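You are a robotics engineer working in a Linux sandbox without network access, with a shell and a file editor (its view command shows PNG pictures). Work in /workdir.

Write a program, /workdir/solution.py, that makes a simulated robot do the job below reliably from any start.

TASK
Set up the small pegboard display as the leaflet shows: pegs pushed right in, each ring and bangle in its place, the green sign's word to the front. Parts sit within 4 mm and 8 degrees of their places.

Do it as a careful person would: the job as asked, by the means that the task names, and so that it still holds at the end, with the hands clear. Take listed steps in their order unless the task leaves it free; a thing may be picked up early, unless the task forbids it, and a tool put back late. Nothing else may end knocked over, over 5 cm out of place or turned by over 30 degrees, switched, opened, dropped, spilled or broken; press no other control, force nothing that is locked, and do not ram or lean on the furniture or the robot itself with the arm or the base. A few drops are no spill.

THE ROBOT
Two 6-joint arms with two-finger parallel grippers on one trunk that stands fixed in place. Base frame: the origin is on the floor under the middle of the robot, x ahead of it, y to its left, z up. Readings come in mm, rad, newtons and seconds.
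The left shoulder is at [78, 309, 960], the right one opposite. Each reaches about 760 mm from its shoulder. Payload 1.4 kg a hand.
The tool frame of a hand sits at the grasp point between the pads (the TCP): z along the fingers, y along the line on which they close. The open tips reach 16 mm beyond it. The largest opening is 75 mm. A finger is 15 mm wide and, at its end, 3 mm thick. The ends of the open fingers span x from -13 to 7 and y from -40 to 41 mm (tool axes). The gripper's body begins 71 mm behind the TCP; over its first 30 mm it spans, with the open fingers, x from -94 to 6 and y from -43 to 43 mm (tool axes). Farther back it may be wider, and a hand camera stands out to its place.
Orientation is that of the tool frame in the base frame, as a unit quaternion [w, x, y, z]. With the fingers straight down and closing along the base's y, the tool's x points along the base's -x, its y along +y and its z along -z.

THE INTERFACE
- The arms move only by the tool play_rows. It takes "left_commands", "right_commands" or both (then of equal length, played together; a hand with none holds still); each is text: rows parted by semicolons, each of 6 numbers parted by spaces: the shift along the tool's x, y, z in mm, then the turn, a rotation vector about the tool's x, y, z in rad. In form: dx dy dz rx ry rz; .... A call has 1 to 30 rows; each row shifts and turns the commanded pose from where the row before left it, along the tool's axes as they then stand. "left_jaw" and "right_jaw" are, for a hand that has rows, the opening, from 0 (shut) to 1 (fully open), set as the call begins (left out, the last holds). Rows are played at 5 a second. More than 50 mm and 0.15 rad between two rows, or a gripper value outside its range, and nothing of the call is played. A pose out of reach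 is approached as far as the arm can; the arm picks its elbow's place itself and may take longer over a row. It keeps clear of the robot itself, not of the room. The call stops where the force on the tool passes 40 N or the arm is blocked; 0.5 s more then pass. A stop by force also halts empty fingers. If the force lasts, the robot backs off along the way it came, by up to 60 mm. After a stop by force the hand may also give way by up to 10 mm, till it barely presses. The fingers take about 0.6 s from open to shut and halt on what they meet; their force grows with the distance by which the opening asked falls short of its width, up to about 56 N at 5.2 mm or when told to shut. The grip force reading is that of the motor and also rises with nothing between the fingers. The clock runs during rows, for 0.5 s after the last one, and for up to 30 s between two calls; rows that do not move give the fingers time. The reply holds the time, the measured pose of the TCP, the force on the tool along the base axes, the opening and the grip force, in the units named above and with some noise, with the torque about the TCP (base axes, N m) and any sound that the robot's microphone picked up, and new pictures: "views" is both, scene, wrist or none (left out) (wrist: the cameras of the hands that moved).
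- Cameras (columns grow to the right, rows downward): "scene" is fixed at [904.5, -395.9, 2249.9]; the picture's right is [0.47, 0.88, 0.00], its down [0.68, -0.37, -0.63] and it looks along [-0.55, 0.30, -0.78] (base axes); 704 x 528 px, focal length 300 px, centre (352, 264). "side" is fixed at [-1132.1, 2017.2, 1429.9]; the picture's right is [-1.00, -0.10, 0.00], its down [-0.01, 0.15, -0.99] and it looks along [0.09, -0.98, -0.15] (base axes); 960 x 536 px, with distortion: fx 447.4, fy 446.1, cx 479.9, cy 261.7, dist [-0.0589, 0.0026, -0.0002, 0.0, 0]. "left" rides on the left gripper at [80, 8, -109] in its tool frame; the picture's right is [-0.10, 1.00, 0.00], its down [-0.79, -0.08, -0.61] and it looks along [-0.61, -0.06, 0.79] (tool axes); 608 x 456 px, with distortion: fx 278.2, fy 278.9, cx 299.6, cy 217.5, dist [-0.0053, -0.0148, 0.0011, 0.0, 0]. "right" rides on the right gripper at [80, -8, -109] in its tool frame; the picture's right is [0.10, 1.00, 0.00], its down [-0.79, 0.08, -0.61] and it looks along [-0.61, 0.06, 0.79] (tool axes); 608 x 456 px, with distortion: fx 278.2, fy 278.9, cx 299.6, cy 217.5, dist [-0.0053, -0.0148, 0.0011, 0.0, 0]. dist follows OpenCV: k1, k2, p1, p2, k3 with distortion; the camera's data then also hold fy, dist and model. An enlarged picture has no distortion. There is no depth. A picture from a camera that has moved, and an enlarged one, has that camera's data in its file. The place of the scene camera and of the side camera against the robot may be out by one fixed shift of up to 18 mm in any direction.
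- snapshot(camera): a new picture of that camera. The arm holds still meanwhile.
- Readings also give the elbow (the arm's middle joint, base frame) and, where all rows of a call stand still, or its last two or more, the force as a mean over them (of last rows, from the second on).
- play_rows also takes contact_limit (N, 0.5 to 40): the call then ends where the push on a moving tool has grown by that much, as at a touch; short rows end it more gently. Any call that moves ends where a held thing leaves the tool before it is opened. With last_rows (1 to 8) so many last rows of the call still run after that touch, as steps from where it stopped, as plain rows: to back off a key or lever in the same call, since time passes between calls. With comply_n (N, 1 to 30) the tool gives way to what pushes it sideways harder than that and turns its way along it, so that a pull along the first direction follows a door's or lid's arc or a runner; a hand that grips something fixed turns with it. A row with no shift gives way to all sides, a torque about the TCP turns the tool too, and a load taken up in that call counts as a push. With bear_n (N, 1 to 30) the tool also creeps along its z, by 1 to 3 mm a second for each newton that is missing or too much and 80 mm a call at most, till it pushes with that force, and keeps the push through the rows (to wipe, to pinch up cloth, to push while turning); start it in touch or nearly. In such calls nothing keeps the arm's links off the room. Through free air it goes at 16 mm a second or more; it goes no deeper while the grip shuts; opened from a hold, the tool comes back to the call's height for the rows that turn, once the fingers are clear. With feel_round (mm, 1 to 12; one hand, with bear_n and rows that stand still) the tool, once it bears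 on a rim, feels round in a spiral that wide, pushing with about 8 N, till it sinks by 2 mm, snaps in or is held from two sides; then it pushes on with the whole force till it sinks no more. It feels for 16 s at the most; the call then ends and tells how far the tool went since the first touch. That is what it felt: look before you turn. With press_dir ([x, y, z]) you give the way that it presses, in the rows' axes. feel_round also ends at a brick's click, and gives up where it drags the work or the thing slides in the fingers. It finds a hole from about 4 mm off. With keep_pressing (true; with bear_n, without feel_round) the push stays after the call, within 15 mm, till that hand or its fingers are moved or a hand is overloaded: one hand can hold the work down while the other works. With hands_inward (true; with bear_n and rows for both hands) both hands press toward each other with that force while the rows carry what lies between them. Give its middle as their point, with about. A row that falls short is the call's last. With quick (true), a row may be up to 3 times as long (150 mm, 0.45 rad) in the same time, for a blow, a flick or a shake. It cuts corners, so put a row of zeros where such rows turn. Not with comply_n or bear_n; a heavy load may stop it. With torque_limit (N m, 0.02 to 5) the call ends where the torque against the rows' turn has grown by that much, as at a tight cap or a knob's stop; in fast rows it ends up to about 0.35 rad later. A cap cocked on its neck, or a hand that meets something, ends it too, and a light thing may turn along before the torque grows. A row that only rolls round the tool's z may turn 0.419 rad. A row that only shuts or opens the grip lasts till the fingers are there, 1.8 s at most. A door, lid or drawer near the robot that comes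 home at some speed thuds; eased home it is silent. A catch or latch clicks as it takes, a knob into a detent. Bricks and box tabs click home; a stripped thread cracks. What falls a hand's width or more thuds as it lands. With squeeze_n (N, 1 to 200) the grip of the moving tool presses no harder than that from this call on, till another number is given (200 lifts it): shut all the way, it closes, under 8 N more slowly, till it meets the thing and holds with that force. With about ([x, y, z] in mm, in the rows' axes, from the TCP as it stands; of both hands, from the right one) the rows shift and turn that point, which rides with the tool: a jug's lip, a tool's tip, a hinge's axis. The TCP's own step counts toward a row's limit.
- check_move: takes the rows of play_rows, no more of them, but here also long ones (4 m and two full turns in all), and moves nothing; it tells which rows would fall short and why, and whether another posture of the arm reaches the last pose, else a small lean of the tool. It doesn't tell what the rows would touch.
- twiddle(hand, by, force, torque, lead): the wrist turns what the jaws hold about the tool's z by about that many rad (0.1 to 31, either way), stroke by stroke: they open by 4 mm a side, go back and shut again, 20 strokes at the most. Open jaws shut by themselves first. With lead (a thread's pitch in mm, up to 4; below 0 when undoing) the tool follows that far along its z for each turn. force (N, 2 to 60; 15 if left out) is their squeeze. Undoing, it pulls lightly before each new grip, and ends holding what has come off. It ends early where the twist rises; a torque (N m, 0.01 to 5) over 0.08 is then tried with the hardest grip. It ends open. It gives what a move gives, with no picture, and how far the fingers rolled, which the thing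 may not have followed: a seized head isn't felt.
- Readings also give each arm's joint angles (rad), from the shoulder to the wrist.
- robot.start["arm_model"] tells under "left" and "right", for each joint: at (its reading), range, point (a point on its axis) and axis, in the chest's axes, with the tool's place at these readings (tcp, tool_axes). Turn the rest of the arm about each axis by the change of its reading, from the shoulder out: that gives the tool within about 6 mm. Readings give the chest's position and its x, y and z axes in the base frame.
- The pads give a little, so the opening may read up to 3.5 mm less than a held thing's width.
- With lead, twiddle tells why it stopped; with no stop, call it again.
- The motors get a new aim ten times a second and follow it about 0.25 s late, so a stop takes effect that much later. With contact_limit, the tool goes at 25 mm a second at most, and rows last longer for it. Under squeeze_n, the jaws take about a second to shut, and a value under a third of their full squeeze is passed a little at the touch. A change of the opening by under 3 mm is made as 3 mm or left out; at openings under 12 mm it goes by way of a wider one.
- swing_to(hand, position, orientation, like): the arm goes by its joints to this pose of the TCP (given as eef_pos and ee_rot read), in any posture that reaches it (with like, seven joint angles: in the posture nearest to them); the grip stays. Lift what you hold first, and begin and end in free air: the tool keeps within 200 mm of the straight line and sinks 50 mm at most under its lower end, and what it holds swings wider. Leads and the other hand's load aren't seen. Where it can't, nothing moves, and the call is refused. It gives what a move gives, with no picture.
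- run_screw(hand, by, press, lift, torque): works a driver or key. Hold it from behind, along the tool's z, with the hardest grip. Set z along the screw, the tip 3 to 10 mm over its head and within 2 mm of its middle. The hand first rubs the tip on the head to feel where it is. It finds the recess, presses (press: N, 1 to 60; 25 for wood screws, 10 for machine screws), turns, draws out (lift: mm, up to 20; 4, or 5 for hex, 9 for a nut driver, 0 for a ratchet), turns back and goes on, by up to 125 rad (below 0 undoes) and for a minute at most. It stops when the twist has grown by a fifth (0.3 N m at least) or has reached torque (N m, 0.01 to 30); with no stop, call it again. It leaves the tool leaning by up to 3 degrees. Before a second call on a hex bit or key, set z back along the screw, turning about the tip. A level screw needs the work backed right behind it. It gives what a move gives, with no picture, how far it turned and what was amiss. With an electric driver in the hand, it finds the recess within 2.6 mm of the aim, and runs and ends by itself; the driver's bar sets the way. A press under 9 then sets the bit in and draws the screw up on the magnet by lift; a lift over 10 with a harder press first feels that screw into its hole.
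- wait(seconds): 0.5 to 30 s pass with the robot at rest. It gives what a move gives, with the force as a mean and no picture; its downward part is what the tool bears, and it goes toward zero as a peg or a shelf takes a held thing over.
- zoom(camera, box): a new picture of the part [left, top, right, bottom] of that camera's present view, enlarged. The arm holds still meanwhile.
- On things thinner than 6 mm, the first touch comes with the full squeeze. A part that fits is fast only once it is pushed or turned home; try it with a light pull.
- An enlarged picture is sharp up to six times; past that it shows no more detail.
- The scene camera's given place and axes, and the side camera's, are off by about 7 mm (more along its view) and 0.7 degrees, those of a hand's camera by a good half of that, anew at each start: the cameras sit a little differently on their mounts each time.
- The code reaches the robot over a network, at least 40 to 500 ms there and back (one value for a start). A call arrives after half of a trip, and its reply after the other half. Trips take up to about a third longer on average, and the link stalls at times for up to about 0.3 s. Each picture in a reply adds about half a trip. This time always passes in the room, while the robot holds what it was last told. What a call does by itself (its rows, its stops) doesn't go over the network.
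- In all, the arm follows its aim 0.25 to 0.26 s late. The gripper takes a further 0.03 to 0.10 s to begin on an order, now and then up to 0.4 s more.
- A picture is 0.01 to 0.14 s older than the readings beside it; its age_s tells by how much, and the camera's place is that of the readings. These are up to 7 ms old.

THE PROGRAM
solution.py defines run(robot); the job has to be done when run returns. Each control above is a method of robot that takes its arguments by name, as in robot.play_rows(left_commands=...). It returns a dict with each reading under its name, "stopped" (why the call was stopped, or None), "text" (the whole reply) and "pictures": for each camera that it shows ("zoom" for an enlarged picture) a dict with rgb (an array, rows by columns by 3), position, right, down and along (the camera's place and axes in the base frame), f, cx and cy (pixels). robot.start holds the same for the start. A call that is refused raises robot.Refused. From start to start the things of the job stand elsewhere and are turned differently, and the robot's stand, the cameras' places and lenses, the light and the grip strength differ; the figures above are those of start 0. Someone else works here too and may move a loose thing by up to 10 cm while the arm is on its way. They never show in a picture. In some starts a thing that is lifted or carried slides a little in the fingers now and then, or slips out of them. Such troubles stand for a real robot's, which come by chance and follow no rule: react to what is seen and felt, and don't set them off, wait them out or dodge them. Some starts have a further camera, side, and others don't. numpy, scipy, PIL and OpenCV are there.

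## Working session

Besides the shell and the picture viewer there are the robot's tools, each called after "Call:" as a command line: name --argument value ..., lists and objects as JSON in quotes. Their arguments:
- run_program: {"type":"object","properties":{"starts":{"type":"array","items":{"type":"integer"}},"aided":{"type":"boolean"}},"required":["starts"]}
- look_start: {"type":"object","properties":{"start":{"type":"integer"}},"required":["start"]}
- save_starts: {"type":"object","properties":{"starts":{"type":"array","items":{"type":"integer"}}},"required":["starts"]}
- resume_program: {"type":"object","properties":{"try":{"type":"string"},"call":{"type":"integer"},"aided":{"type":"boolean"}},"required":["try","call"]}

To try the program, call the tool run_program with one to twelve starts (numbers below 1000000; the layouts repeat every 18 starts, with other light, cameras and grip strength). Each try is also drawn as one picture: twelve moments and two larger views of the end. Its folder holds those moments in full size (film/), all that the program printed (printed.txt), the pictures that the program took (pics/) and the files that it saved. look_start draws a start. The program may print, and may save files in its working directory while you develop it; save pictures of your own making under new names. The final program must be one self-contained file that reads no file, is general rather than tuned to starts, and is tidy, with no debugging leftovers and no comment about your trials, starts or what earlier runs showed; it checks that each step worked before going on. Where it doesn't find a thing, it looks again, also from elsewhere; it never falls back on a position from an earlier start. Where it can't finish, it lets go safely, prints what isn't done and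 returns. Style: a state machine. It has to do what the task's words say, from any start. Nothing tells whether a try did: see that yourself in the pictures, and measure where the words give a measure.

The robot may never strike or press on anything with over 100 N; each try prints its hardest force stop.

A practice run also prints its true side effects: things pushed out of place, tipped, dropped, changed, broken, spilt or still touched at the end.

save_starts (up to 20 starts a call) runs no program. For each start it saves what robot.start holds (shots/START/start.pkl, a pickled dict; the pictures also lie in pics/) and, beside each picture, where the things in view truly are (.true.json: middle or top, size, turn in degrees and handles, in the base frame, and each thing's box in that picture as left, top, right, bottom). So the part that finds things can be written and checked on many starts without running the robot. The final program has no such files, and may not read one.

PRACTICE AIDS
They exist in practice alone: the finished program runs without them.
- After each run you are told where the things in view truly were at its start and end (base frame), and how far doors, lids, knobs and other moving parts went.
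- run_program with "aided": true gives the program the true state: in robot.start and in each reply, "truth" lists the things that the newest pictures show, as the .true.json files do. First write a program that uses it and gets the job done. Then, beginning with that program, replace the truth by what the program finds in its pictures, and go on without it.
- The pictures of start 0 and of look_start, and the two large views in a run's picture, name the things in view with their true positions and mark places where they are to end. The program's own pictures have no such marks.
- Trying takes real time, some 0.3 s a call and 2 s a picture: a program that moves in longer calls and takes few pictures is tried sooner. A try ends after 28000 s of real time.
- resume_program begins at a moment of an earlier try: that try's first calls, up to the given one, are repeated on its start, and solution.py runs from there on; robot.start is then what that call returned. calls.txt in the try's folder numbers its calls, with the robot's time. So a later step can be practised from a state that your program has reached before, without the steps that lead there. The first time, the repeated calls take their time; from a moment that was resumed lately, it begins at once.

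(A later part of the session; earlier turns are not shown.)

Call:
run_program --starts '[208,210,199,200,201,202,203,226]' --aided false

```text
start 208: the program ran to its end; ended at 1104 s after 538 calls; force stops 0; side effects: none; picture: runs/081_start208/film.png
truly, at the start (base frame, mm): display foot middle [660.0, -60.0, 757.0], turned 95.0 degrees; small pegboard middle [541.0, 263.0, 865.0], turned -12.0 degrees; display peg middle [519.0, 75.0, 759.0], turned -127.0 degrees; display peg middle [496.0, 45.0, 759.0], turned -127.0 degrees; display peg middle [474.0, 16.0, 759.0], turned -127.0 degrees; display peg middle [453.0, -13.0, 759.0], turned -127.0 degrees; display peg middle [431.0, -42.0, 759.0], turned -127.0 degrees; display peg middle [410.0, -71.0, 759.0], turned -127.0 degrees; ring shelf middle [440.0, 164.0, 748.0], turned -3.0 degrees; ring cone middle [765.0, -252.0, 764.0], turned 91.0 degrees; wide band ring middle [545.0, -156.0, 744.0], turned -100.0 degrees; ring cone middle [478.0, -143.0, 764.0], turned -27.0 degrees; wide band ring middle [711.0, -288.0, 744.0], turned 58.0 degrees; resin bangle middle [527.0, -333.0, 748.0], turned -94.0 degrees; resin bangle middle [410.0, -238.0, 748.0], turned -109.0 degrees; resin bangle middle [419.0, -345.0, 748.0], turned -85.0 degrees
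truly, at the end (base frame, mm): display foot middle [660.0, -100.0, 757.0], turned -116.0 degrees; small pegboard middle [541.0, 263.0, 865.0], turned -12.0 degrees; display peg middle [519.0, 75.0, 759.0], turned -127.0 degrees; display peg middle [496.0, 45.0, 759.0], turned -127.0 degrees; display peg middle [474.0, 16.0, 759.0], turned -127.0 degrees; display peg middle [453.0, -13.0, 759.0], turned -127.0 degrees; display peg middle [431.0, -42.0, 759.0], turned -127.0 degrees; display peg middle [410.0, -71.0, 759.0], turned -127.0 degrees; ring shelf middle [440.0, 164.0, 748.0], turned -3.0 degrees; ring cone middle [454.0, 93.0, 764.0], turned -178.0 degrees; wide band ring middle [370.0, -4.0, 744.0], turned -98.0 degrees; ring cone middle [478.0, -143.0, 764.0], turned -27.0 degrees; wide band ring middle [602.0, -342.0, 744.0], turned 59.0 degrees; resin bangle middle [527.0, -333.0, 748.0], turned -94.0 degrees; resin bangle middle [397.0, -158.0, 748.0], turned -95.0 degrees; resin bangle middle [384.0, 66.0, 748.0], turned -8.0 degrees
pick: no hand can take the purple
pick: no hand can take the purple
pick: no hand can take the purple
pick: no hand can take the purple
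pick: no hand can take the purple
pick: no hand can take the purple
pick: no hand can take the purple
pick: no hand can take the purple
pick: no hand can take the purple
not done: the board is not in its place
not done: the peg is not in its place
not done: the peg is not in its place
not done: the peg is not in its place
not done: the peg is not in its place
not done: the peg is not in its place
not done: the peg is not in its place
not done: the shelf is not in its place
not done: the cone is not in its place
not done: the cone is not in its place
not done: the ring is not in its place
not done: the ring is not in its place
not done: the orange is not in its place
not done: the teal is not in its place
not done: the pink is not in its place
not done: the purple is not in its place
not done: the sign is not in its place

start 210: the program ran to its end; ended at 3034 s after 1677 calls; force stops 0; side effects: none; picture: runs/081_start210/film.png
truly, at the start (base frame, mm): display foot middle [670.0, 26.0, 757.0], turned 89.0 degrees; small pegboard middle [516.0, 324.0, 865.0], turned -8.0 degrees; display peg middle [347.0, 87.0, 759.0], turned -84.0 degrees; display peg middle [351.0, 49.0, 759.0], turned -84.0 degrees; display peg middle [355.0, 13.0, 759.0], turned -84.0 degrees; display peg middle [358.0, -22.0, 759.0], turned -84.0 degrees; display peg middle [362.0, -58.0, 759.0], turned -84.0 degrees; display peg middle [365.0, -94.0, 759.0], turned -84.0 degrees; ring shelf middle [325.0, 212.0, 748.0], turned -88.0 degrees; ring cone middle [567.0, -84.0, 764.0], turned -142.0 degrees; wide band ring middle [575.0, -161.0, 744.0], turned -100.0 degrees; ring cone middle [507.0, 18.0, 764.0], turned 157.0 degrees; wide band ring middle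 [664.0, -199.0, 744.0], turned -122.0 degrees; resin bangle middle [465.0, -290.0, 748.0], turned -90.0 degrees; resin bangle middle [346.0, -184.0, 748.0], turned -96.0 degrees; resin bangle middle [350.0, -294.0, 748.0], turned -86.0 degrees
truly, at the end (base frame, mm): display foot middle [541.0, 89.0, 757.0], turned -58.0 degrees; small pegboard middle [546.0, 93.0, 864.0], turned -58.0 degrees; display peg middle [472.0, 154.0, 810.0], turned 118.0 degrees; display peg middle [520.0, 77.0, 809.0], turned 121.0 degrees; display peg middle [567.0, 1.0, 855.0], turned 121.0 degrees; display peg middle [471.0, 153.0, 945.0], turned 122.0 degrees; display peg middle [518.0, 77.0, 945.0], turned 121.0 degrees; display peg middle [566.0, 0.0, 945.0], turned 122.0 degrees; ring shelf middle [492.0, 114.0, 818.0], turned -59.0 degrees; ring cone middle [511.0, 84.0, 846.0], turned 47.0 degrees; ring cone middle [474.0, 144.0, 846.0], turned 154.0 degrees; resin bangle middle [468.0, 152.0, 920.0], turned -60.0 degrees; resin bangle middle [515.0, 75.0, 920.0], turned 127.0 degrees; resin bangle middle [563.0, -2.0, 920.0], turned -60.0 degrees; header sign middle [545.0, 92.0, 990.0], turned -58.0 degrees; round bead middle [360.0, 520.0, 753.0], turned -90.0 degrees
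pick: the cone is not where it was

start 199: the program ran to its end; ended at 2059 s after 1313 calls; force stops 0; side effects: none; picture: runs/081_start199/film.png
truly, at the start (base frame, mm): display foot middle [466.0, 83.0, 757.0], turned -92.0 degrees; small pegboard middle [473.0, 362.0, 865.0], turned -4.0 degrees; display peg middle [278.0, 168.0, 759.0], turned -79.0 degrees; display peg middle [285.0, 130.0, 759.0], turned -79.0 degrees; display peg middle [292.0, 95.0, 759.0], turned -79.0 degrees; display peg middle [299.0, 60.0, 759.0], turned -79.0 degrees; display peg middle [307.0, 24.0, 759.0], turned -79.0 degrees; display peg middle [314.0, -11.0, 759.0], turned -79.0 degrees; ring shelf middle [289.0, 294.0, 748.0], turned -79.0 degrees; ring cone middle [571.0, -87.0, 764.0], turned -59.0 degrees; wide band ring middle [435.0, -106.0, 744.0], turned -69.0 degrees; ring cone middle [520.0, -166.0, 764.0], turned -49.0 degrees; wide band ring middle [492.0, -260.0, 744.0], turned -86.0 degrees; resin bangle middle [354.0, -230.0, 748.0], turned -84.0 degrees; resin bangle middle [261.0, -125.0, 748.0], turned -88.0 degrees; resin bangle middle [245.0, -248.0, 748.0], turned -88.0 degrees
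truly, at the end (base frame, mm): display foot middle [505.0, 93.0, 757.0], turned -73.0 degrees; small pegboard middle [512.0, 94.0, 864.0], turned -73.0 degrees; display peg middle [456.0, 171.0, 809.0], turned 105.0 degrees; display peg middle [509.0, -1.0, 855.0], turned 107.0 degrees; display peg middle [454.0, 171.0, 944.0], turned -78.0 degrees; display peg middle [482.0, 85.0, 945.0], turned 107.0 degrees; display peg middle [508.0, -1.0, 945.0], turned 92.0 degrees; ring shelf middle [466.0, 126.0, 817.0], turned 107.0 degrees; ring cone middle [456.0, 161.0, 846.0], turned 151.0 degrees; wide band ring middle [455.0, 161.0, 856.0], turned 96.0 degrees; ring cone middle [477.0, 90.0, 846.0], turned -153.0 degrees; wide band ring middle [477.0, 90.0, 856.0], turned -22.0 degrees; resin bangle middle [505.0, -4.0, 830.0], turned -70.0 degrees; resin bangle middle [453.0, 169.0, 920.0], turned -67.0 degrees; resin bangle middle [478.0, 85.0, 920.0], turned 106.0 degrees; resin bangle middle [504.0, -1.0, 920.0], turned -70.0 degrees

start 200: the program ran to its end; ended at 2443 s after 1517 calls; force stops 0; side effects: none; picture: runs/081_start200/film.png
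truly, at the start (base frame, mm): display foot middle [519.0, -43.0, 757.0], turned -78.0 degrees; small pegboard middle [476.0, 272.0, 865.0], turned -2.0 degrees; display peg middle [269.0, 58.0, 759.0], turned -101.0 degrees; display peg middle [262.0, 21.0, 759.0], turned -101.0 degrees; display peg middle [255.0, -15.0, 759.0], turned -101.0 degrees; display peg middle [248.0, -50.0, 759.0], turned -101.0 degrees; display peg middle [241.0, -85.0, 759.0], turned -101.0 degrees; display peg middle [234.0, -121.0, 759.0], turned -101.0 degrees; ring shelf middle [277.0, 146.0, 748.0], turned -19.0 degrees; ring cone middle [363.0, -117.0, 764.0], turned -91.0 degrees; wide band ring middle [471.0, -266.0, 744.0], turned -105.0 degrees; ring cone middle [576.0, -241.0, 764.0], turned -102.0 degrees; wide band ring middle [458.0, -340.0, 744.0], turned -72.0 degrees; resin bangle middle [379.0, -351.0, 748.0], turned -90.0 degrees; resin bangle middle [254.0, -224.0, 748.0], turned 81.0 degrees; resin bangle middle [241.0, -340.0, 748.0], turned -100.0 degrees
truly, at the end (base frame, mm): display foot middle [506.0, -26.0, 757.0], turned -66.0 degrees; small pegboard middle [512.0, -22.0, 864.0], turned -66.0 degrees; display peg middle [446.0, 47.0, 810.0], turned 112.0 degrees; display peg middle [483.0, -35.0, 810.0], turned 100.0 degrees; display peg middle [520.0, -116.0, 855.0], turned -63.0 degrees; display peg middle [446.0, 46.0, 945.0], turned -79.0 degrees; display peg middle [482.0, -35.0, 945.0], turned 129.0 degrees; display peg middle [519.0, -117.0, 945.0], turned 115.0 degrees; ring shelf middle [462.0, 4.0, 818.0], turned 113.0 degrees; ring cone middle [448.0, 37.0, 846.0], turned -33.0 degrees; ring cone middle [476.0, -28.0, 846.0], turned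 111.0 degrees; resin bangle middle [516.0, -116.0, 830.0], turned -67.0 degrees; resin bangle middle [443.0, 45.0, 920.0], turned 117.0 degrees; resin bangle middle [479.0, -37.0, 920.0], turned -63.0 degrees; resin bangle middle [514.0, -118.0, 920.0], turned -64.0 degrees; header sign middle [510.0, -22.0, 990.0], turned -66.0 degrees
pick: the teal is not where it was
the purple is off by 2.9 mm and 3 degrees
place: the sign does not straddle the board

start 201: the program ran to its end; ended at 2634 s after 1603 calls; force stops 0; side effects: none; picture: runs/081_start201/film.png
truly, at the start (base frame, mm): display foot middle [584.0, 123.0, 757.0], turned -89.0 degrees; small pegboard middle [555.0, 429.0, 865.0], turned -2.0 degrees; display peg middle [433.0, 197.0, 759.0], turned -104.0 degrees; display peg middle [424.0, 160.0, 759.0], turned -104.0 degrees; display peg middle [416.0, 125.0, 759.0], turned -104.0 degrees; display peg middle [407.0, 90.0, 759.0], turned -104.0 degrees; display peg middle [398.0, 55.0, 759.0], turned -104.0 degrees; display peg middle [390.0, 20.0, 759.0], turned -104.0 degrees; ring shelf middle [393.0, 280.0, 748.0], turned -2.0 degrees; ring cone middle [690.0, 24.0, 764.0], turned -39.0 degrees; wide band ring middle [607.0, -119.0, 744.0], turned -94.0 degrees; ring cone middle [650.0, -70.0, 764.0], turned 97.0 degrees; wide band ring middle [562.0, -120.0, 744.0], turned -121.0 degrees; resin bangle middle [480.0, -200.0, 748.0], turned -92.0 degrees; resin bangle middle [370.0, -80.0, 748.0], turned -91.0 degrees; resin bangle middle [363.0, -186.0, 748.0], turned -91.0 degrees
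truly, at the end (base frame, mm): display foot middle [607.0, 161.0, 757.0], turned -58.0 degrees; small pegboard middle [614.0, 164.0, 864.0], turned -58.0 degrees; display peg middle [539.0, 223.0, 809.0], turned -72.0 degrees; display peg middle [588.0, 148.0, 810.0], turned -71.0 degrees; display peg middle [635.0, 73.0, 854.0], turned 120.0 degrees; display peg middle [538.0, 223.0, 944.0], turned -57.0 degrees; display peg middle [586.0, 148.0, 944.0], turned 107.0 degrees; display peg middle [634.0, 71.0, 944.0], turned -72.0 degrees; ring shelf middle [561.0, 183.0, 818.0], turned -57.0 degrees; ring cone middle [542.0, 214.0, 846.0], turned 180.0 degrees; wide band ring middle [541.0, 213.0, 856.0], turned 110.0 degrees; ring cone middle [581.0, 153.0, 846.0], turned -48.0 degrees; wide band ring middle [580.0, 152.0, 856.0], turned 82.0 degrees; resin bangle middle [631.0, 72.0, 830.0], turned -74.0 degrees; resin bangle middle [533.0, 222.0, 920.0], turned -59.0 degrees; resin bangle middle [583.0, 146.0, 920.0], turned 115.0 degrees
the shelf is off by 3.0 mm and 3 degrees
the teal is off by 0.8 mm and 12 degrees

start 202: the program ran to its end; ended at 2743 s after 1632 calls; force stops 0; side effects: none; picture: runs/081_start202/film.png
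truly, at the start (base frame, mm): display foot middle [600.0, -35.0, 757.0], turned -83.0 degrees; small pegboard middle [452.0, 271.0, 865.0], turned -11.0 degrees; display peg middle [377.0, 47.0, 759.0], turned -88.0 degrees; display peg middle [378.0, 8.0, 759.0], turned -88.0 degrees; display peg middle [380.0, -28.0, 759.0], turned -88.0 degrees; display peg middle [381.0, -64.0, 759.0], turned -88.0 degrees; display peg middle [382.0, -100.0, 759.0], turned -88.0 degrees; display peg middle [383.0, -135.0, 759.0], turned -88.0 degrees; ring shelf middle [418.0, 152.0, 748.0], turned 6.0 degrees; ring cone middle [481.0, -88.0, 764.0], turned -9.0 degrees; wide band ring middle [645.0, -292.0, 744.0], turned 11.0 degrees; ring cone middle [695.0, -366.0, 764.0], turned -174.0 degrees; wide band ring middle [593.0, -298.0, 744.0], turned -61.0 degrees; resin bangle middle [472.0, -347.0, 748.0], turned -92.0 degrees; resin bangle middle [354.0, -234.0, 748.0], turned 103.0 degrees; resin bangle middle [360.0, -340.0, 748.0], turned -90.0 degrees
truly, at the end (base frame, mm): display foot middle [552.0, 59.0, 757.0], turned -67.0 degrees; small pegboard middle [558.0, 61.0, 864.0], turned -67.0 degrees; display peg middle [494.0, 132.0, 809.0], turned 130.0 degrees; display peg middle [529.0, 49.0, 809.0], turned 111.0 degrees; display peg middle [564.0, -33.0, 855.0], turned 99.0 degrees; display peg middle [494.0, 131.0, 945.0], turned 110.0 degrees; display peg middle [528.0, 49.0, 945.0], turned 113.0 degrees; display peg middle [563.0, -34.0, 945.0], turned 112.0 degrees; ring shelf middle [508.0, 90.0, 817.0], turned -67.0 degrees; ring cone middle [491.0, 120.0, 845.0], turned 33.0 degrees; wide band ring middle [490.0, 120.0, 855.0], turned 67.0 degrees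; ring cone middle [377.0, 125.0, 764.0], turned 160.0 degrees; wide band ring middle [517.0, 57.0, 826.0], turned -17.0 degrees; resin bangle middle [472.0, -347.0, 748.0], turned -92.0 degrees; resin bangle middle [354.0, -234.0, 748.0], turned 103.0 degrees; resin bangle middle [360.0, -340.0, 748.0], turned -90.0 degrees
place: the ring does not come down to its place
check: the cone is not where it was
place: the cone does not come down to its place
place: the place of the cone has moved
place: the shelf is not where it was
place: the cone does not come down to its place
place: the cone does not come down to its place
place: the cone does not come down to its place
place: the cone does not come down to its place
place: the cone does not come down to its place
place: the cone does not come down to its place
not done: the shelf is not in its place
not done: the cone is not in its place
not done: the ring is not in its place
not done: the orange is not in its place
not done: the teal is not in its place
not done: the pink is not in its place
not done: the purple is not in its place
not done: the sign is not in its place

start 203: the program ran to its end; ended at 2466 s after 1541 calls; force stops 0; side effects: none; picture: runs/081_start203/film.png
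truly, at the start (base frame, mm): display foot middle [564.0, 16.0, 757.0], turned -95.0 degrees; small pegboard middle [491.0, 305.0, 865.0], turned -10.0 degrees; display peg middle [381.0, 112.0, 759.0], turned -101.0 degrees; display peg middle [374.0, 74.0, 759.0], turned -101.0 degrees; display peg middle [368.0, 39.0, 759.0], turned -101.0 degrees; display peg middle [361.0, 3.0, 759.0], turned -101.0 degrees; display peg middle [355.0, -32.0, 759.0], turned -101.0 degrees; display peg middle [348.0, -67.0, 759.0], turned -101.0 degrees; ring shelf middle [397.0, 194.0, 748.0], turned 1.0 degrees; ring cone middle [624.0, -293.0, 764.0], turned -127.0 degrees; wide band ring middle [609.0, -221.0, 744.0], turned -103.0 degrees; ring cone middle [679.0, -139.0, 764.0], turned 17.0 degrees; wide band ring middle [528.0, -191.0, 744.0], turned -154.0 degrees; resin bangle middle [479.0, -297.0, 748.0], turned -85.0 degrees; resin bangle middle [335.0, -177.0, 748.0], turned -89.0 degrees; resin bangle middle [378.0, -296.0, 748.0], turned -94.0 degrees
truly, at the end (base frame, mm): display foot middle [547.0, 22.0, 757.0], turned -73.0 degrees; small pegboard middle [554.0, 24.0, 864.0], turned -73.0 degrees; display peg middle [498.0, 102.0, 809.0], turned -79.0 degrees; display peg middle [524.0, 16.0, 809.0], turned -56.0 degrees; display peg middle [549.0, -70.0, 855.0], turned 104.0 degrees; display peg middle [497.0, 101.0, 945.0], turned 108.0 degrees; display peg middle [523.0, 16.0, 945.0], turned 106.0 degrees; display peg middle [549.0, -71.0, 945.0], turned 106.0 degrees; ring shelf middle [506.0, 58.0, 817.0], turned -74.0 degrees; ring cone middle [515.0, 23.0, 846.0], turned 67.0 degrees; wide band ring middle [515.0, 23.0, 856.0], turned 92.0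 degrees; ring cone middle [496.0, 95.0, 846.0], turned -130.0 degrees; resin bangle middle [545.0, -70.0, 830.0], turned 109.0 degrees; resin bangle middle [493.0, 99.0, 920.0], turned -75.0 degrees; resin bangle middle [517.0, 15.0, 920.0], turned -77.0 degrees; resin bangle middle [545.0, -74.0, 920.0], turned 110.0 degrees
the purple is off by 3.1 mm and 7 degrees
the purple is off by 4.5 mm and 2 degrees

start 226: the program ran to its end; ended at 3098 s after 2007 calls; force stops 0; side effects: none; picture: runs/081_start226/film.png
truly, at the start (base frame, mm): display foot middle [660.0, -60.0, 757.0], turned 95.0 degrees; small pegboard middle [541.0, 263.0, 865.0], turned -12.0 degrees; display peg middle [519.0, 75.0, 759.0], turned -127.0 degrees; display peg middle [496.0, 45.0, 759.0], turned -127.0 degrees; display peg middle [474.0, 16.0, 759.0], turned -127.0 degrees; display peg middle [453.0, -13.0, 759.0], turned -127.0 degrees; display peg middle [431.0, -42.0, 759.0], turned -127.0 degrees; display peg middle [410.0, -71.0, 759.0], turned -127.0 degrees; ring shelf middle [440.0, 164.0, 748.0], turned -3.0 degrees; ring cone middle [765.0, -252.0, 764.0], turned 91.0 degrees; wide band ring middle [545.0, -156.0, 744.0], turned -100.0 degrees; ring cone middle [478.0, -143.0, 764.0], turned -27.0 degrees; wide band ring middle [711.0, -288.0, 744.0], turned 58.0 degrees; resin bangle middle [527.0, -333.0, 748.0], turned -94.0 degrees; resin bangle middle [410.0, -238.0, 748.0], turned -109.0 degrees; resin bangle middle [419.0, -345.0, 748.0], turned -85.0 degrees
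truly, at the end (base frame, mm): display foot middle [520.0, -237.0, 757.0], turned -134.0 degrees; small pegboard middle [525.0, -242.0, 864.0], turned -134.0 degrees; display peg middle [566.0, -156.0, 809.0], turned 46.0 degrees; display peg middle [503.0, -220.0, 809.0], turned 63.0 degrees; display peg middle [440.0, -284.0, 855.0], turned 43.0 degrees; display peg middle [565.0, -155.0, 945.0], turned 48.0 degrees; display peg middle [502.0, -219.0, 945.0], turned -134.0 degrees; display peg middle [439.0, -284.0, 945.0], turned 50.0 degrees; ring shelf middle [532.0, -186.0, 817.0], turned -134.0 degrees; ring cone middle [507.0, -211.0, 846.0], turned 92.0 degrees; wide band ring middle [555.0, -161.0, 856.0], turned -108.0 degrees; ring cone middle [556.0, -161.0, 846.0], turned -37.0 degrees; wide band ring middle [507.0, -210.0, 856.0], turned 89.0 degrees; resin bangle middle [439.0, -281.0, 830.0], turned 54.0 degrees; resin bangle middle [560.0, -153.0, 920.0], turned 70.0 degrees; resin bangle middle [498.0, -217.0, 920.0], turned -135.0 degrees
pick: the cone is not where it was
```

```bash
cd /workdir; grep -v -E "settle|grip " runs/081_start202/log.txt | awk '/PICK cone|CHOOSE shelf/{f=1} f' | cut -c1-190 | head -150
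```

```text
[114] CHOOSE shelf 494s
[114] PREPARE shelf 494s
[114] PICK sign 494s
[118]   sight sign   sup 1.00/0.97 n 99 d [-0.4 -1.4  0. ] [-0.   0.1 -0.5] 
[121]   sight sign   sup 0.73/0.97 n 147 d [ 1.7  0.5 -0.2] [-0.   0.   0.1] 
[127]   by left 2
[127] CARRY sign 508s
[129]   sight sign held  sup 0.79/0.86 n 98 d [ 0.3  0.5 -0.1] [-0.   0.1 -0.1] 
[129] PLACE sign 512s
[132]   sight sign held  sup 0.87/0.86 n 98 d [-0.1  0.   0.4] [-0.2 -0.2  0.1] 
[135]   sight sign held  sup 0.83/0.89 n 99 d [ 0.1  0.  -0.2] [ 0.1  0.  -0. ] 
[146]   sight sign   sup 1.00/1.00 n 112 d [-0.7 -0.4 -0.5] [-0.2  0.1 -0.2] 
[146] CHOOSE sign 527s
[146] PREPARE sign 527s
[146] SLIDE board 527s
[151]   sight foot   sup 0.99/0.99 n 174 d [-0.1  1.1 -0.5] [-0.   0.1  0.2] 
[154]   sight foot   sup 1.00/0.99 n 182 d [ 0.5 -0.4 -0.4] [-0.  -0.1 -0. ] 
[167]   sight foot   sup 1.00/1.00 n 193 d [ 0.8  2.6 -0.7] [-0.1  0.3 -0.9] 
[167]   foot [523.94  46.5   22.76] goal [524.    44.69  24.  ]
[167] PREPARE board 547s
[167] CHOOSE board 548s
[167] PICK board 548s
[173]   sight board   sup 0.85/0.94 n 471 d [-1.   1.3  0.2] [0.1 0.1 0.2] 
[176]   sight board   sup 0.86/0.94 n 470 d [ 0.2 -0.1  0. ] [ 0. -0.  0.] 
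[183]   by left 2
[183] CARRY board 566s
[185] PLACE board 568s
[190]   sight foot   sup 0.93/1.00 n 210 d [-0.2  0.8  0.1] [ 0.2 -0.3  0.1] 
[190]   sight board held  sup 0.93/0.91 n 389 d [-0.3  0.6 -0.4] [ 0.   0.  -0.2] 
[193]   sight foot   sup 0.80/0.99 n 233 d [ 0.4 -0.5 -0.1] [0.1 0.1 0.3] 
[193]   sight board held  sup 0.94/0.93 n 436 d [-0.6 -0.9  0.5] [-0.  -0.   0.1] 
[211]   sight foot   sup 0.99/1.00 n 153 d [ 1.9  1.3 -0.8] [0.1 0.2 0.4] 
[211]   sight board held  sup 0.95/0.95 n 426 d [0.7 1.1 0.6] [-0.5 -0.2  0.1] 
[215] CHECK board 625s
[217]   sight foot   sup 0.99/0.99 n 166 d [ 0.4 -0.1 -0.3] [0.1 0.  0.2] 
[217]   sight board   sup 0.97/0.97 n 424 d [-0.4 -0.2  0.6] [-0.2 -0.  -0.3] 
[217]   misfit 0.6 mm 0.2 deg [ 0.21 -0.3  -0.48]
[217] CHOOSE board 626s
[217] PICK peg 626s
[222]   sight peg   sup 0.87/0.94 n 192 d [ 0.2 -0.1  0.4] [ 0.  -0.2 -0.1] 
[225]   sight peg   sup 0.88/0.91 n 204 d [-0.2 -0.3  0.3] [ 0.  -0.1 -0. ] 
[233]   by left 3
[233] CARRY peg 643s
[235]   sight peg held  sup 0.91/0.98 n 148 d [0.5 0.4 0.1] [-0.9 -0.4 -0. ] 
[235] HAND_OVER peg 647s
[238]   sight peg held  sup 0.91/0.94 n 149 d [ 0.1  0.1 -0.4] [0.3 0.2 0. ] 
[242]   sight peg held  sup 0.90/0.94 n 203 d [-0.2  0.8  0.3] [0.  0.9 0.2] 
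[250] CARRY peg 669s
[252]   sight peg held  sup 0.86/0.97 n 140 d [-0.1  0.1 -0.2] [ 0.  -0.3  0. ] 
[252] PLACE peg 670s
[255]   sight board   sup 1.00/1.00 n 56 d [ 1.2 -0.6 -0.5] [-0. -0.  0.] 
[255]   sight peg held  sup 0.85/0.99 n 140 d [ 0.1  0.  -0.1] [ 0.  -0.1 -0. ] 
[258]   sight board   sup 0.98/0.96 n 53 d [-0.6  0.8  0. ] [ 0.  0. -0.] 
[258]   sight peg held  sup 0.82/0.99 n 140 d [ 0.  -0.  -0.1] [-0.1 -0.   0. ] 
[261]   sight board   sup 0.98/0.95 n 66 d [ 1.5 -1.2  0. ] [-0.   0.  -0.1] 
[261]   sight peg held  sup 0.84/0.97 n 138 d [ 0. -0. -0.] [ 0.   0.1 -0. ] 
[267]   sight board   sup 0.99/0.95 n 75 d [-0.3  0.6  0.1] [-0.1  0.   0.2] 
[267]   sight peg held  sup 0.77/0.92 n 131 d [-0.  0. -0.] [ 0.  -0.3 -0. ] 
[267]   sunk 3.8 [ 1.68 -0.14  2.55] tilt [-0.  -0.2]
[270]   sight board   sup 0.99/0.95 n 74 d [ 0.3 -0.2  0.1] [-0.  0. -0.] 
[270]   sight peg held  sup 0.87/0.98 n 111 d [-0. -0.  0.] [-0.  -0.1  0. ] 
[270]   sunk 11.3 [ 1.74 -0.2  10.08] tilt [-0.3 -0.2]
[273]   sight board   sup 1.00/0.94 n 80 d [-0.  -0.1 -0.1] [-0.1  0.1 -0.1] 
[273]   sight peg held  sup 0.89/1.00 n 103 d [-0.  0.  0.] [ 0.  -0.1 -0. ] 
[273]   sunk 15.3 [ 1.5   0.02 16.33] tilt [-0.3 -0.4]
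[275] PRESS peg 698s
[283] CHECK peg 706s
[285]   sight board   sup 0.99/0.92 n 73 d [-0.1 -0.2  0.1] [ 0.1 -0.3 -0.3] 
[285]   sight peg   sup 0.84/0.98 n 165 d [-0.8  0.1 -0.6] [ 0.5 -1.1 -1. ] 
[285]   misfit 1.0 mm 1.6 deg [-0.69  0.43 -0.56]
[285] CHOOSE peg 707s
[285] PICK peg 707s
[289]   sight peg   sup 0.96/0.94 n 191 d [-0.   0.9  0.5] [ 0.  -0.2  0.2] 
[292]   sight peg   sup 0.94/0.89 n 193 d [-0.8  0.7 -0.3] [ 0.  -0.1  0.2] 
[301]   by right 4
[301] CARRY peg 725s
[303]   sight peg held  sup 0.94/0.93 n 143 d [-0.2  0.5  0.1] [ 1.6 -0.4  0. ] 
[303] HAND_OVER peg 728s
[306]   sight peg held  sup 0.92/0.96 n 143 d [ 0.2 -0.1 -0.2] [0.7 0.3 0. ] 
[310]   sight peg held  sup 0.83/0.93 n 202 d [-0.  -1.   0.6] [ 0.   0.6 -0. ] 
[321] CARRY peg 749s
[323]   sight peg held  sup 0.76/0.99 n 139 d [0.2 0.5 0. ] [-0.   0.3  0. ] 
[323] PLACE peg 751s
[326]   sight board   sup 1.00/1.00 n 114 d [-1.1 -0.7  0.7] [ 0.1 -0.1 -0.1] 
[326]   sight peg held  sup 0.77/0.92 n 138 d [ 0.   0.  -0.2] [ 0.1 -0.2 -0. ] 
[329]   sight board   sup 1.00/1.00 n 102 d [ 0.5  0.4 -0.2] [-0.   0.   0.1] 
[329]   sight peg held  sup 0.73/0.95 n 138 d [ 0.1  0.  -0.1] [ 0. -0.  0.] 
[332]   sight board   sup 1.00/1.00 n 120 d [-0.3 -0.5  0. ] [ 0. -0. -0.] 
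[332]   sight peg held  sup 0.76/0.96 n 138 d [ 0.1  0.  -0.1] [ 0.   0.1 -0. ] 
[337]   sight board   sup 0.99/0.99 n 119 d [0.6 0.7 0.2] [-0.1  0.2  0.1] 
[337]   sight peg held  sup 0.75/0.92 n 119 d [-0.  -0.1  0.1] [-0.1 -0.  -0. ] 
[337]   sunk 3.8 [1.5  0.01 3.14] tilt [0.2 0.2]
[340]   sight board   sup 1.00/1.00 n 125 d [-0.1  0.1  0. ] [-0.  0.  0.] 
[340]   sight peg held  sup 0.79/0.96 n 107 d [-0.1 -0.   0.1] [ 0.1 -0.3 -0. ] 
[340]   sunk 12.3 [ 1.27  0.03 11.54] tilt [-0.4  0. ]
[342] PRESS peg 777s
[351] CHECK peg 785s
[353]   sight board   sup 1.00/1.00 n 128 d [-0.9 -1.2 -0.5] [-0.  -0.  -0.2] 
[353]   sight peg   sup 0.65/0.85 n 163 d [-0.5 -0.5 -1. ] [ 0.8 -1.9  0.7] 
[353]   misfit 1.2 mm 2.2 deg [-0.69 -0.3  -0.98]
[353] CHOOSE peg 786s
[353] PICK peg 786s
[358]   sight peg   sup 0.98/0.99 n 188 d [-0.8  1.5  0.5] [ 0.  -0.3  0.3] 
[361]   sight peg   sup 0.93/0.98 n 203 d [-0.  -0.1 -0.2] [-0.  0. -0.] 
[371]   by right 3
[371] CARRY peg 806s
[373]   sight peg held  sup 0.89/0.96 n 148 d [0.1 0.3 0.3] [ 1.7 -0.4  0. ] 
[373] HAND_OVER peg 808s
[376]   sight peg held  sup 0.93/0.97 n 149 d [ 0. -0. -0.] [-0.2  0.1 -0. ] 
[380]   sight peg held  sup 0.65/0.89 n 193 d [-0.5 -0.8  0.5] [0.  0.8 0.1] 
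[388] CARRY peg 829s
[390]   sight peg held  sup 0.67/0.98 n 129 d [-0.6  0.4 -0.2] [-0.   0.1  0. ] 
[390] PLACE peg 830s
[393]   sight board   sup 0.90/0.90 n 173 d [-0.5 -1.2 -0.6] [ 0.1  0.1 -0.3] 
[393]   sight peg held  sup 0.70/0.99 n 129 d [0.  0.  0.2] [ 0.1  0.1 -0. ] 
[396]   sight board   sup 0.94/0.94 n 160 d [0.8 1.4 0.1] [-0.1 -0.1  0.1] 
[396]   sight peg held  sup 0.67/0.99 n 129 d [-0.  -0.   0.2] [0.  0.2 0. ] 
[399]   sight board   sup 0.96/0.96 n 173 d [ 0.2 -0.   0. ] [ 0.1 -0.  -0.1] 
[399]   sight peg held  sup 0.70/0.99 n 129 d [-0.1  0.   0.1] [ 0.  0. -0.] 
[405]   sight board   sup 0.93/0.94 n 162 d [0.4 1.  0.2] [-0.   0.1  0.2] 
[405]   sight peg held  sup 0.68/0.98 n 125 d [-0.5 -0.   0.4] [-0.1 -0.7  0. ] 
[405]   sunk 1.8 [-0.47 -0.28  2.84] tilt [-0.5  0.4]
[408]   sight board   sup 0.97/0.96 n 154 d [ 0.3  0.  -0.1] [-0.  0. -0.] 
[408]   sight peg held  sup 0.67/0.97 n 104 d [ 0.4  0.  -0.1] [-0.   0.6  0. ] 
[408]   sunk 11.3 [ 0.48  0.07 11.32] tilt [0.9 0.1]
[411]   sight board   sup 0.96/0.97 n 151 d [ 0.1  0.2 -0.1] [-0.1  0.2  0. ] 
[411]   sight peg held  sup 0.71/0.97 n 100 d [-0.1  0.   0. ] [-0.2 -0.2  0. ] 
[411]   sunk 14.8 [-0.01  0.13 17.73] tilt [0.  0.3]
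[413] PRESS peg 864s
[420] CHECK peg 871s
[422]   sight board   sup 0.96/0.95 n 128 d [-1.2 -2.   0.1] [ 0.  -0.1 -0.3] 
[422]   sight peg   sup 0.76/0.98 n 165 d [ 0.3  0.5 -1.1] [ 0.8 -1.9 -0.6] 
[422]   misfit 1.3 mm 2.2 deg [ 0.47  0.31 -1.13]
[422] CHOOSE peg 872s
[422] PICK peg 872s
[427]   sight peg   sup 0.98/0.99 n 189 d [-1.   0.6  0.5] [ 0.  -0.2  0.3] 
[430]   sight peg   sup 0.95/0.98 n 203 d [ 0.  -0.1 -0.2] [ 0.  -0.  -0.1] 
[435]   by right 3
[435] CARRY peg 888s
[437]   sight peg held  sup 0.84/0.92 n 149 d [-0.3  0.2  0.1] [ 1.1 -0.2  0. ] 
[437] HAND_OVER peg 891s
[440]   sight peg held  sup 0.95/0.99 n 149 d [ 0.1 -0.  -0.1] [0.3 0.2 0. ] 
[444]   sight peg held  sup 0.65/0.89 n 195 d [ 0.2 -1.   0.4] [0.  0.7 0. ] 
[452] CARRY peg 910s
[454]   sight peg held  sup 0.58/0.99 n 130 d [0.6 0.5 0.5] [-0.3  0.2  0. ] 
[454] PLACE peg 912s
[457]   sight board   sup 0.88/0.99 n 420 d [ 1.   2.3 -0.6] [ 0.  -0.1  0.4] 
[457]   sight peg held  sup 0.72/1.00 n 130 d [-0.1 -0.   0.4] [ 0.1  0.1 -0. ] 
[460]   sight board   sup 0.93/0.96 n 388 d [ 0.4 -0.6  0.5] [-0.  -0.1 -0.1] 
[460]   sight peg held  sup 0.72/0.98 n 130 d [-0.   0.   0.1] [0.  0.2 0. ] 
```

View /workdir/runs/081_start202/film.png

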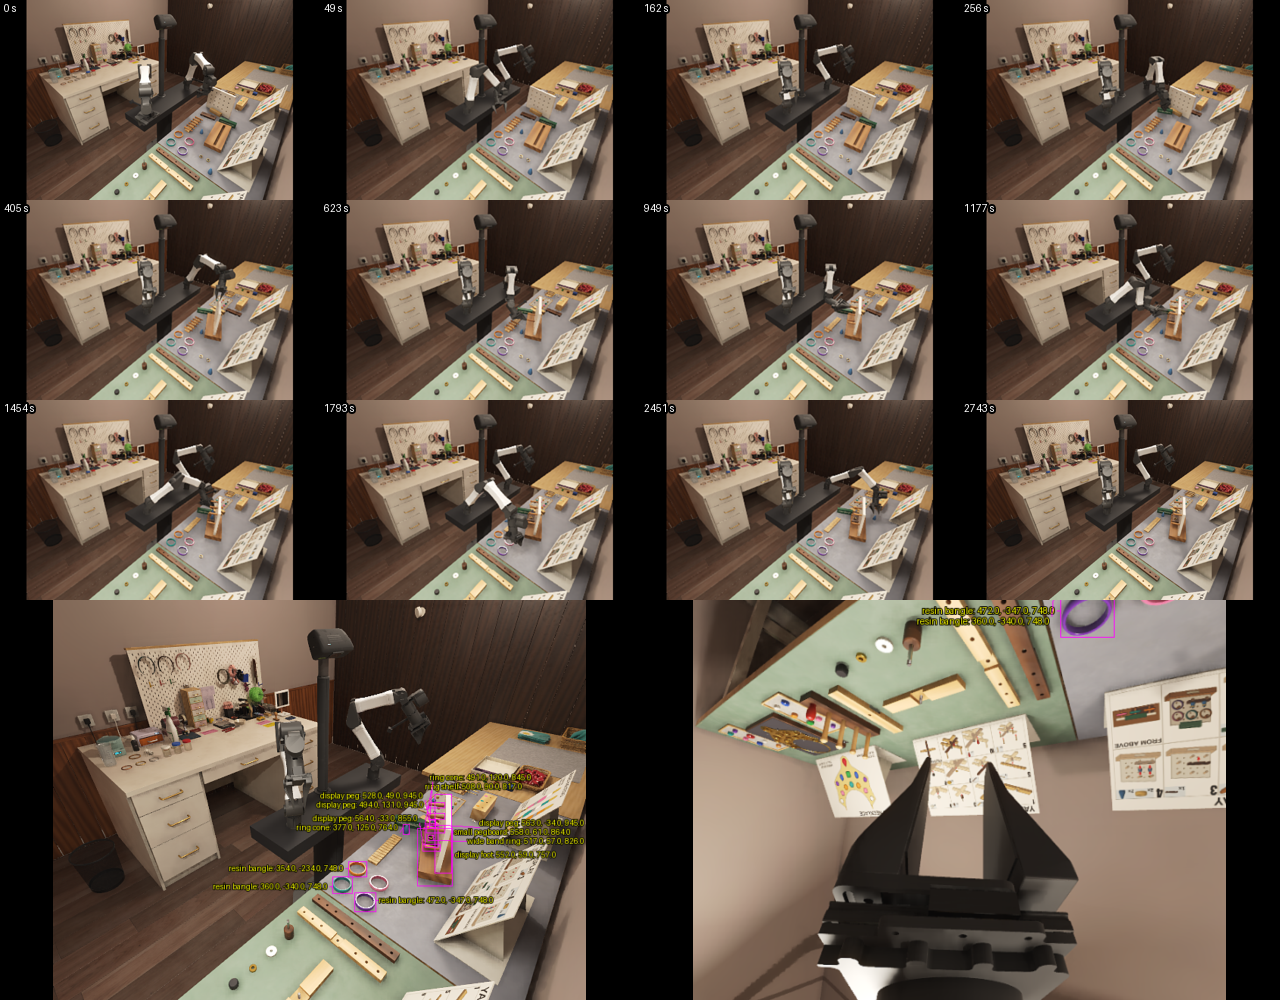

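```bash
cd /workdir; grep -n "TROUBLE" runs/081_start202/log.txt | head -3; n=$(grep -n "TROUBLE" runs/081_start202/log.txt | head -1 | cut -d: -f1); sed -n "$((n-42)),$((n+62))p" runs/081_start202/log.txt | cut -c1-150
```

```text
459:[961]   TROUBLE the ring does not come down to its place ['place', 'lower']
484:[1003]   TROUBLE the cone is not where it was ['check', 'observe']
557:[1196]   TROUBLE the cone does not come down to its place ['place', 'lower']
[877] CHOOSE ring 1405s
[877] PICK ring 1407s
[881]   sight ring   sup 0.98/0.98 n 136 d [ 1.5 -0.5 -0.1] [-0.1 -0.5 -0.4] 
[884]   sight ring   sup 0.96/0.96 n 132 d [-0.2 -0.1 -0.3] [-0.2 -0.6 -0.4] 
[887]   settle 0.53 in 2
[888]   grip right 21.4
[890]   by right 8
[890] CARRY ring 1422s
[892]   sight ring held  sup 0.96/0.96 n 74 d [0.  0.3 0.1] [ 0.1 -0.2 -0.1] 
[892] PLACE ring 1426s
[896]   sight ring held  sup 0.93/0.93 n 75 d [ 0.4 -0.2 -0.5] [ 0.3  0.2 -0.1] 
[899]   sight ring held  sup 0.92/0.92 n 74 d [ 0.   0.2 -0.2] [ 0.  0. -0.] 
[900]   settle 1.43 in 1
[902]   sight ring held  sup 0.95/0.95 n 74 d [-0. -0. -0.] [-0.2 -0.   0.1] 
[905]   settle 0.73 in 2
[906]   settle 0.77 in 1
[912]   sight ring   sup 0.99/0.99 n 134 d [0.4 0.8 0.3] [ 0.4 -0.   0. ] 
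[912] CHOOSE ring 1446s
[912] PICK ring 1448s
[917]   sight ring   sup 0.67/0.89 n 161 d [ 0.5 -1.5 -0.1] [ 0.2 -0.1 -0.1] 
[920]   sight ring   sup 0.97/0.98 n 162 d [ 0.  -0.5 -0.5] [-0.3  0.3  0.2] 
[922]   settle 0.98 in 1
[923]   grip left 20.6
[925]   by left 3
[925] CARRY ring 1461s
[927]   sight ring held  sup 0.92/0.96 n 109 d [-0.   0.3  0.1] [ 0.6 -0.6  0.3] 
[927] PLACE ring 1462s
[930]   sight board   sup 0.95/0.96 n 73 d [-1.9 -1.6  0.1] [ 0.1  0.1 -0.2] 
[930]   sight shelf   sup 0.92/0.98 n 127 d [-1.   0.1 -0.2] [-0.1  0.7  0.1] 
[930]   sight cone   sup 0.80/0.80 n 30 d [ 0.2 -0.8  0.2] [-0.   0.1 -0. ] 
[930]   sight ring held  sup 0.93/0.98 n 106 d [ 0.7  0.  -1. ] [-0.4  1.3 -0.2] 
[933]   sight board   sup 0.93/0.91 n 67 d [ 0.6  0.5 -0. ] [0.  0.  0.2] 
[933]   sight shelf   sup 0.85/0.91 n 111 d [ 0.7  0.4 -0.2] [-0.   0.3  0.3] 
[933]   sight ring held  sup 0.50/0.83 n 52 d [-0.1  0.1  0. ] [-0.  -0.3 -0. ] 
[939]   settle 2.04 in 6
[941]   sight board   sup 0.94/0.94 n 71 d [ 0.7  0.7 -0.1] [-0.1  0.2 -0. ] 
[941]   sight shelf   sup 0.73/0.97 n 104 d [-0.9 -0.  -0.7] [ 0.4 -0.7 -0.3] 
[941]   sight ring held  sup 0.48/0.84 n 56 d [-0.1 -0.   0.3] [-0.6 -0.7 -0.3] 
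[948]   settle 4.56 in 6
[953]   settle 3.70 in 5
[957]   settle 8.86 in 4
[961]   settle 10.70 in 4
[961]   TROUBLE the ring does not come down to its place ['place', 'lower']
[961] RECOVER ring 1510s
[967]   settle 9.51 in 4
[968] CARRY ring 1523s
[970]   sight ring held  sup 0.93/0.95 n 107 d [-0.6 -0.   0.9] [ 0.4 -1.3  0.2] 
[970] PLACE ring 1525s
[973]   sight board   sup 0.98/0.98 n 52 d [-0.9 -0.5 -0.3] [ 0.1 -0.2 -0.1] 
[973]   sight shelf   sup 0.88/0.90 n 136 d [-3.4 -0.3  0.3] [ 0.1  0.4 -1.4] 
[973]   sight cone   sup 0.00/1.00 n 50 d [-4.1 -0.8  2.2] [ 3.7 -8.  -0. ] 
[973]   sight ring held  sup 0.86/0.97 n 101 d [ 0.6  0.1 -0.8] [-0.   1.1 -0. ] 
[976]   sight board   sup 0.80/0.94 n 69 d [0.3 0.6 0. ] [-0.   0.1  0.1] 
[976]   sight shelf   sup 0.88/0.96 n 109 d [-0.1  0.3 -0.2] [ 0.4 -0.7 -0.3] 
[976]   sight ring held  sup 0.71/0.79 n 72 d [-0.5 -0.2  0.6] [-0.1 -0.7 -0. ] 
[980]   settle 1.49 in 4
[982]   sight board   sup 0.83/0.94 n 69 d [0.4 0.2 0. ] [ 0. -0.  0.] 
[982]   sight shelf   sup 0.87/0.96 n 105 d [ 0.   0.  -0.2] [ 0. -0. -0.] 
[982]   sight ring held  sup 0.70/0.79 n 63 d [-0.1 -0.2  0.1] [-0.8 -0.5 -0.4] 
[983]   settle 0.59 in 0
[984]   settle 0.73 in 1
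[992]   settle 0.64 in 8
[997] CHECK ring 1551s
[1003]   sight board   sup 0.96/0.99 n 123 d [-0.6  1.5 -0.3] [ 0.  -0.  -0.1] 
[1003]   sight shelf   sup 0.96/0.97 n 194 d [0.8 0.6 0.6] [-0.4 -0.3  0.4] 
[1003]   sight cone  FAILED sup 0.13/0.13 n 166 d [-2.6 -1.5 -0.6] [ 0.1 -0.3 -0. ] 
[1003]   sight cone  FAILED sup 0.16/0.15 n 166 d [-2.6 -1.5 -0.8] [0.3 0.2 0. ] 
[1003]   TROUBLE the cone is not where it was ['check', 'observe']
[1003]   misfit 0.0 mm 0.0 deg [ 0. -0. -0.]
[1003] RECOVER ring 1559s
[1003] SEARCH ring 1559s
[1006]   sight board   sup 0.92/0.98 n 405 d [-0.1  0.6  0.2] [ 0.  -0.1  0.4] 
[1008]   sight shelf   sup 0.97/0.97 n 192 d [-0.4 -0.5  0.5] [-0.1 -0.1 -0.3] 
[1010]   sight cone  FAILED sup 0.16/0.16 n 180 d [-0.8 -3.8  1.3] [8.9 3.8 0.6] 
[1010]   sight cone  FAILED sup 0.16/0.16 n 180 d [-0.8 -3.8  1.3] [8.9 3.8 0.6] 
[1013]   sight board   sup 0.95/0.97 n 307 d [ 0.6 -1.   0.3] [ 0.2  0.  -0.4] 
[1015]   sight shelf   sup 0.96/0.97 n 204 d [-0.2  0.6  0.1] [0.1 0.  0.2] 
[1017]   sight cone  FAILED sup 0.08/0.08 n 168 d [-1.2  0.3 -0.2] [-0.2 -1.4  0. ] 
[1017]   sight cone  FAILED sup 0.12/0.12 n 171 d [-4.1 -2.5  1.1] [ 3.6 -8.  -0. ] 
[1021]   sight board   sup 0.91/0.94 n 354 d [-1.1 -1.  -0. ] [-0.2  0.1  0.1] 
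[1023]   sight shelf   sup 0.97/0.95 n 154 d [ 0.8 -0.9 -0.1] [-0.  -0.2 -0.2] 
[1025]   sight cone  FAILED sup 0.16/0.16 n 173 d [2.2 2.  1.5] [-2.6  8.4 -0. ] 
[1025]   sight cone  FAILED sup 0.16/0.16 n 173 d [2.2 2.  1.5] [-2.6  8.4 -0. ] 
[1063]   sight ring  FAILED sup 0.00/0.27 n 236 d [ 0.2 -0.1 -0.1] [ 0.3 -0.3 -0. ] 
[1063]   sight ring  FAILED sup 0.00/0.28 n 235 d [ 0.1 -0.1  0.1] [ 0.3 -0.3 -0. ] 
[1063] SEARCH ring 1701s
[1066]   sight cone   sup 0.52/0.52 n 157 d [ 0.5  1.3 -0.2] [-0.   0.  -3.7] 
[1068]   sight ring  FAILED sup 0.00/0.14 n 87 d [-0.   0.1  0.3] [ 0.1  0.1 -0. ] 
[1068]   sight ring  FAILED sup 0.00/0.11 n 87 d [-0.   0.1  0.2] [ 0.2  0.2 -0. ] 
[1072]   sight cone   sup 0.58/0.58 n 191 d [1.2 0.6 0.7] [ 0.1 -0.2  3.5] 
[1074]   sight ring  FAILED sup 0.00/0.21 n 105 d [-0.1  0.1  0.5] [-0.2  0.2  0. ] 
[1074]   sight ring  FAILED sup 0.00/0.21 n 105 d [-0.1  0.1  0.5] [ 0.1  0.2 -0. ] 
[1077]   sight cone   sup 0.68/0.67 n 147 d [-1.4 -2.3  0.2] [-0.1  0.1 -0.1] 
[1079]   sight ring  FAILED sup 0.00/0.13 n 84 d [-0.1 -0.1 -0.1] [-0.3 -0.1  0. ] 
[1079]   sight ring  FAILED sup 0.00/0.13 n 84 d [-0.  -0.  -0.2] [-0.1 -0.2  0. ] 
[1089] CHOOSE ring 1741s
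[1089] PICK cone 1741s
[1093]   sight cone   sup 0.99/0.97 n 117 d [-1.2 -0.6 -0.5] [-0.   0.1  0.7] 
[1096]   sight cone   sup 0.99/0.99 n 106 d [-0.1 -0.6  0.2] [-0.1  0.1 -0.2] 
[1101]   settle 0.96 in 4
[1102]   grip left 26.9
[1104]   by left 17
[1104] CARRY cone 1765s
[1106]   sight cone held  sup 1.00/1.00 n 57 d [ 0.   0.5 -0.4] [0.  0.3 0.1] 
[1106] HAND_OVER cone 1780s
```

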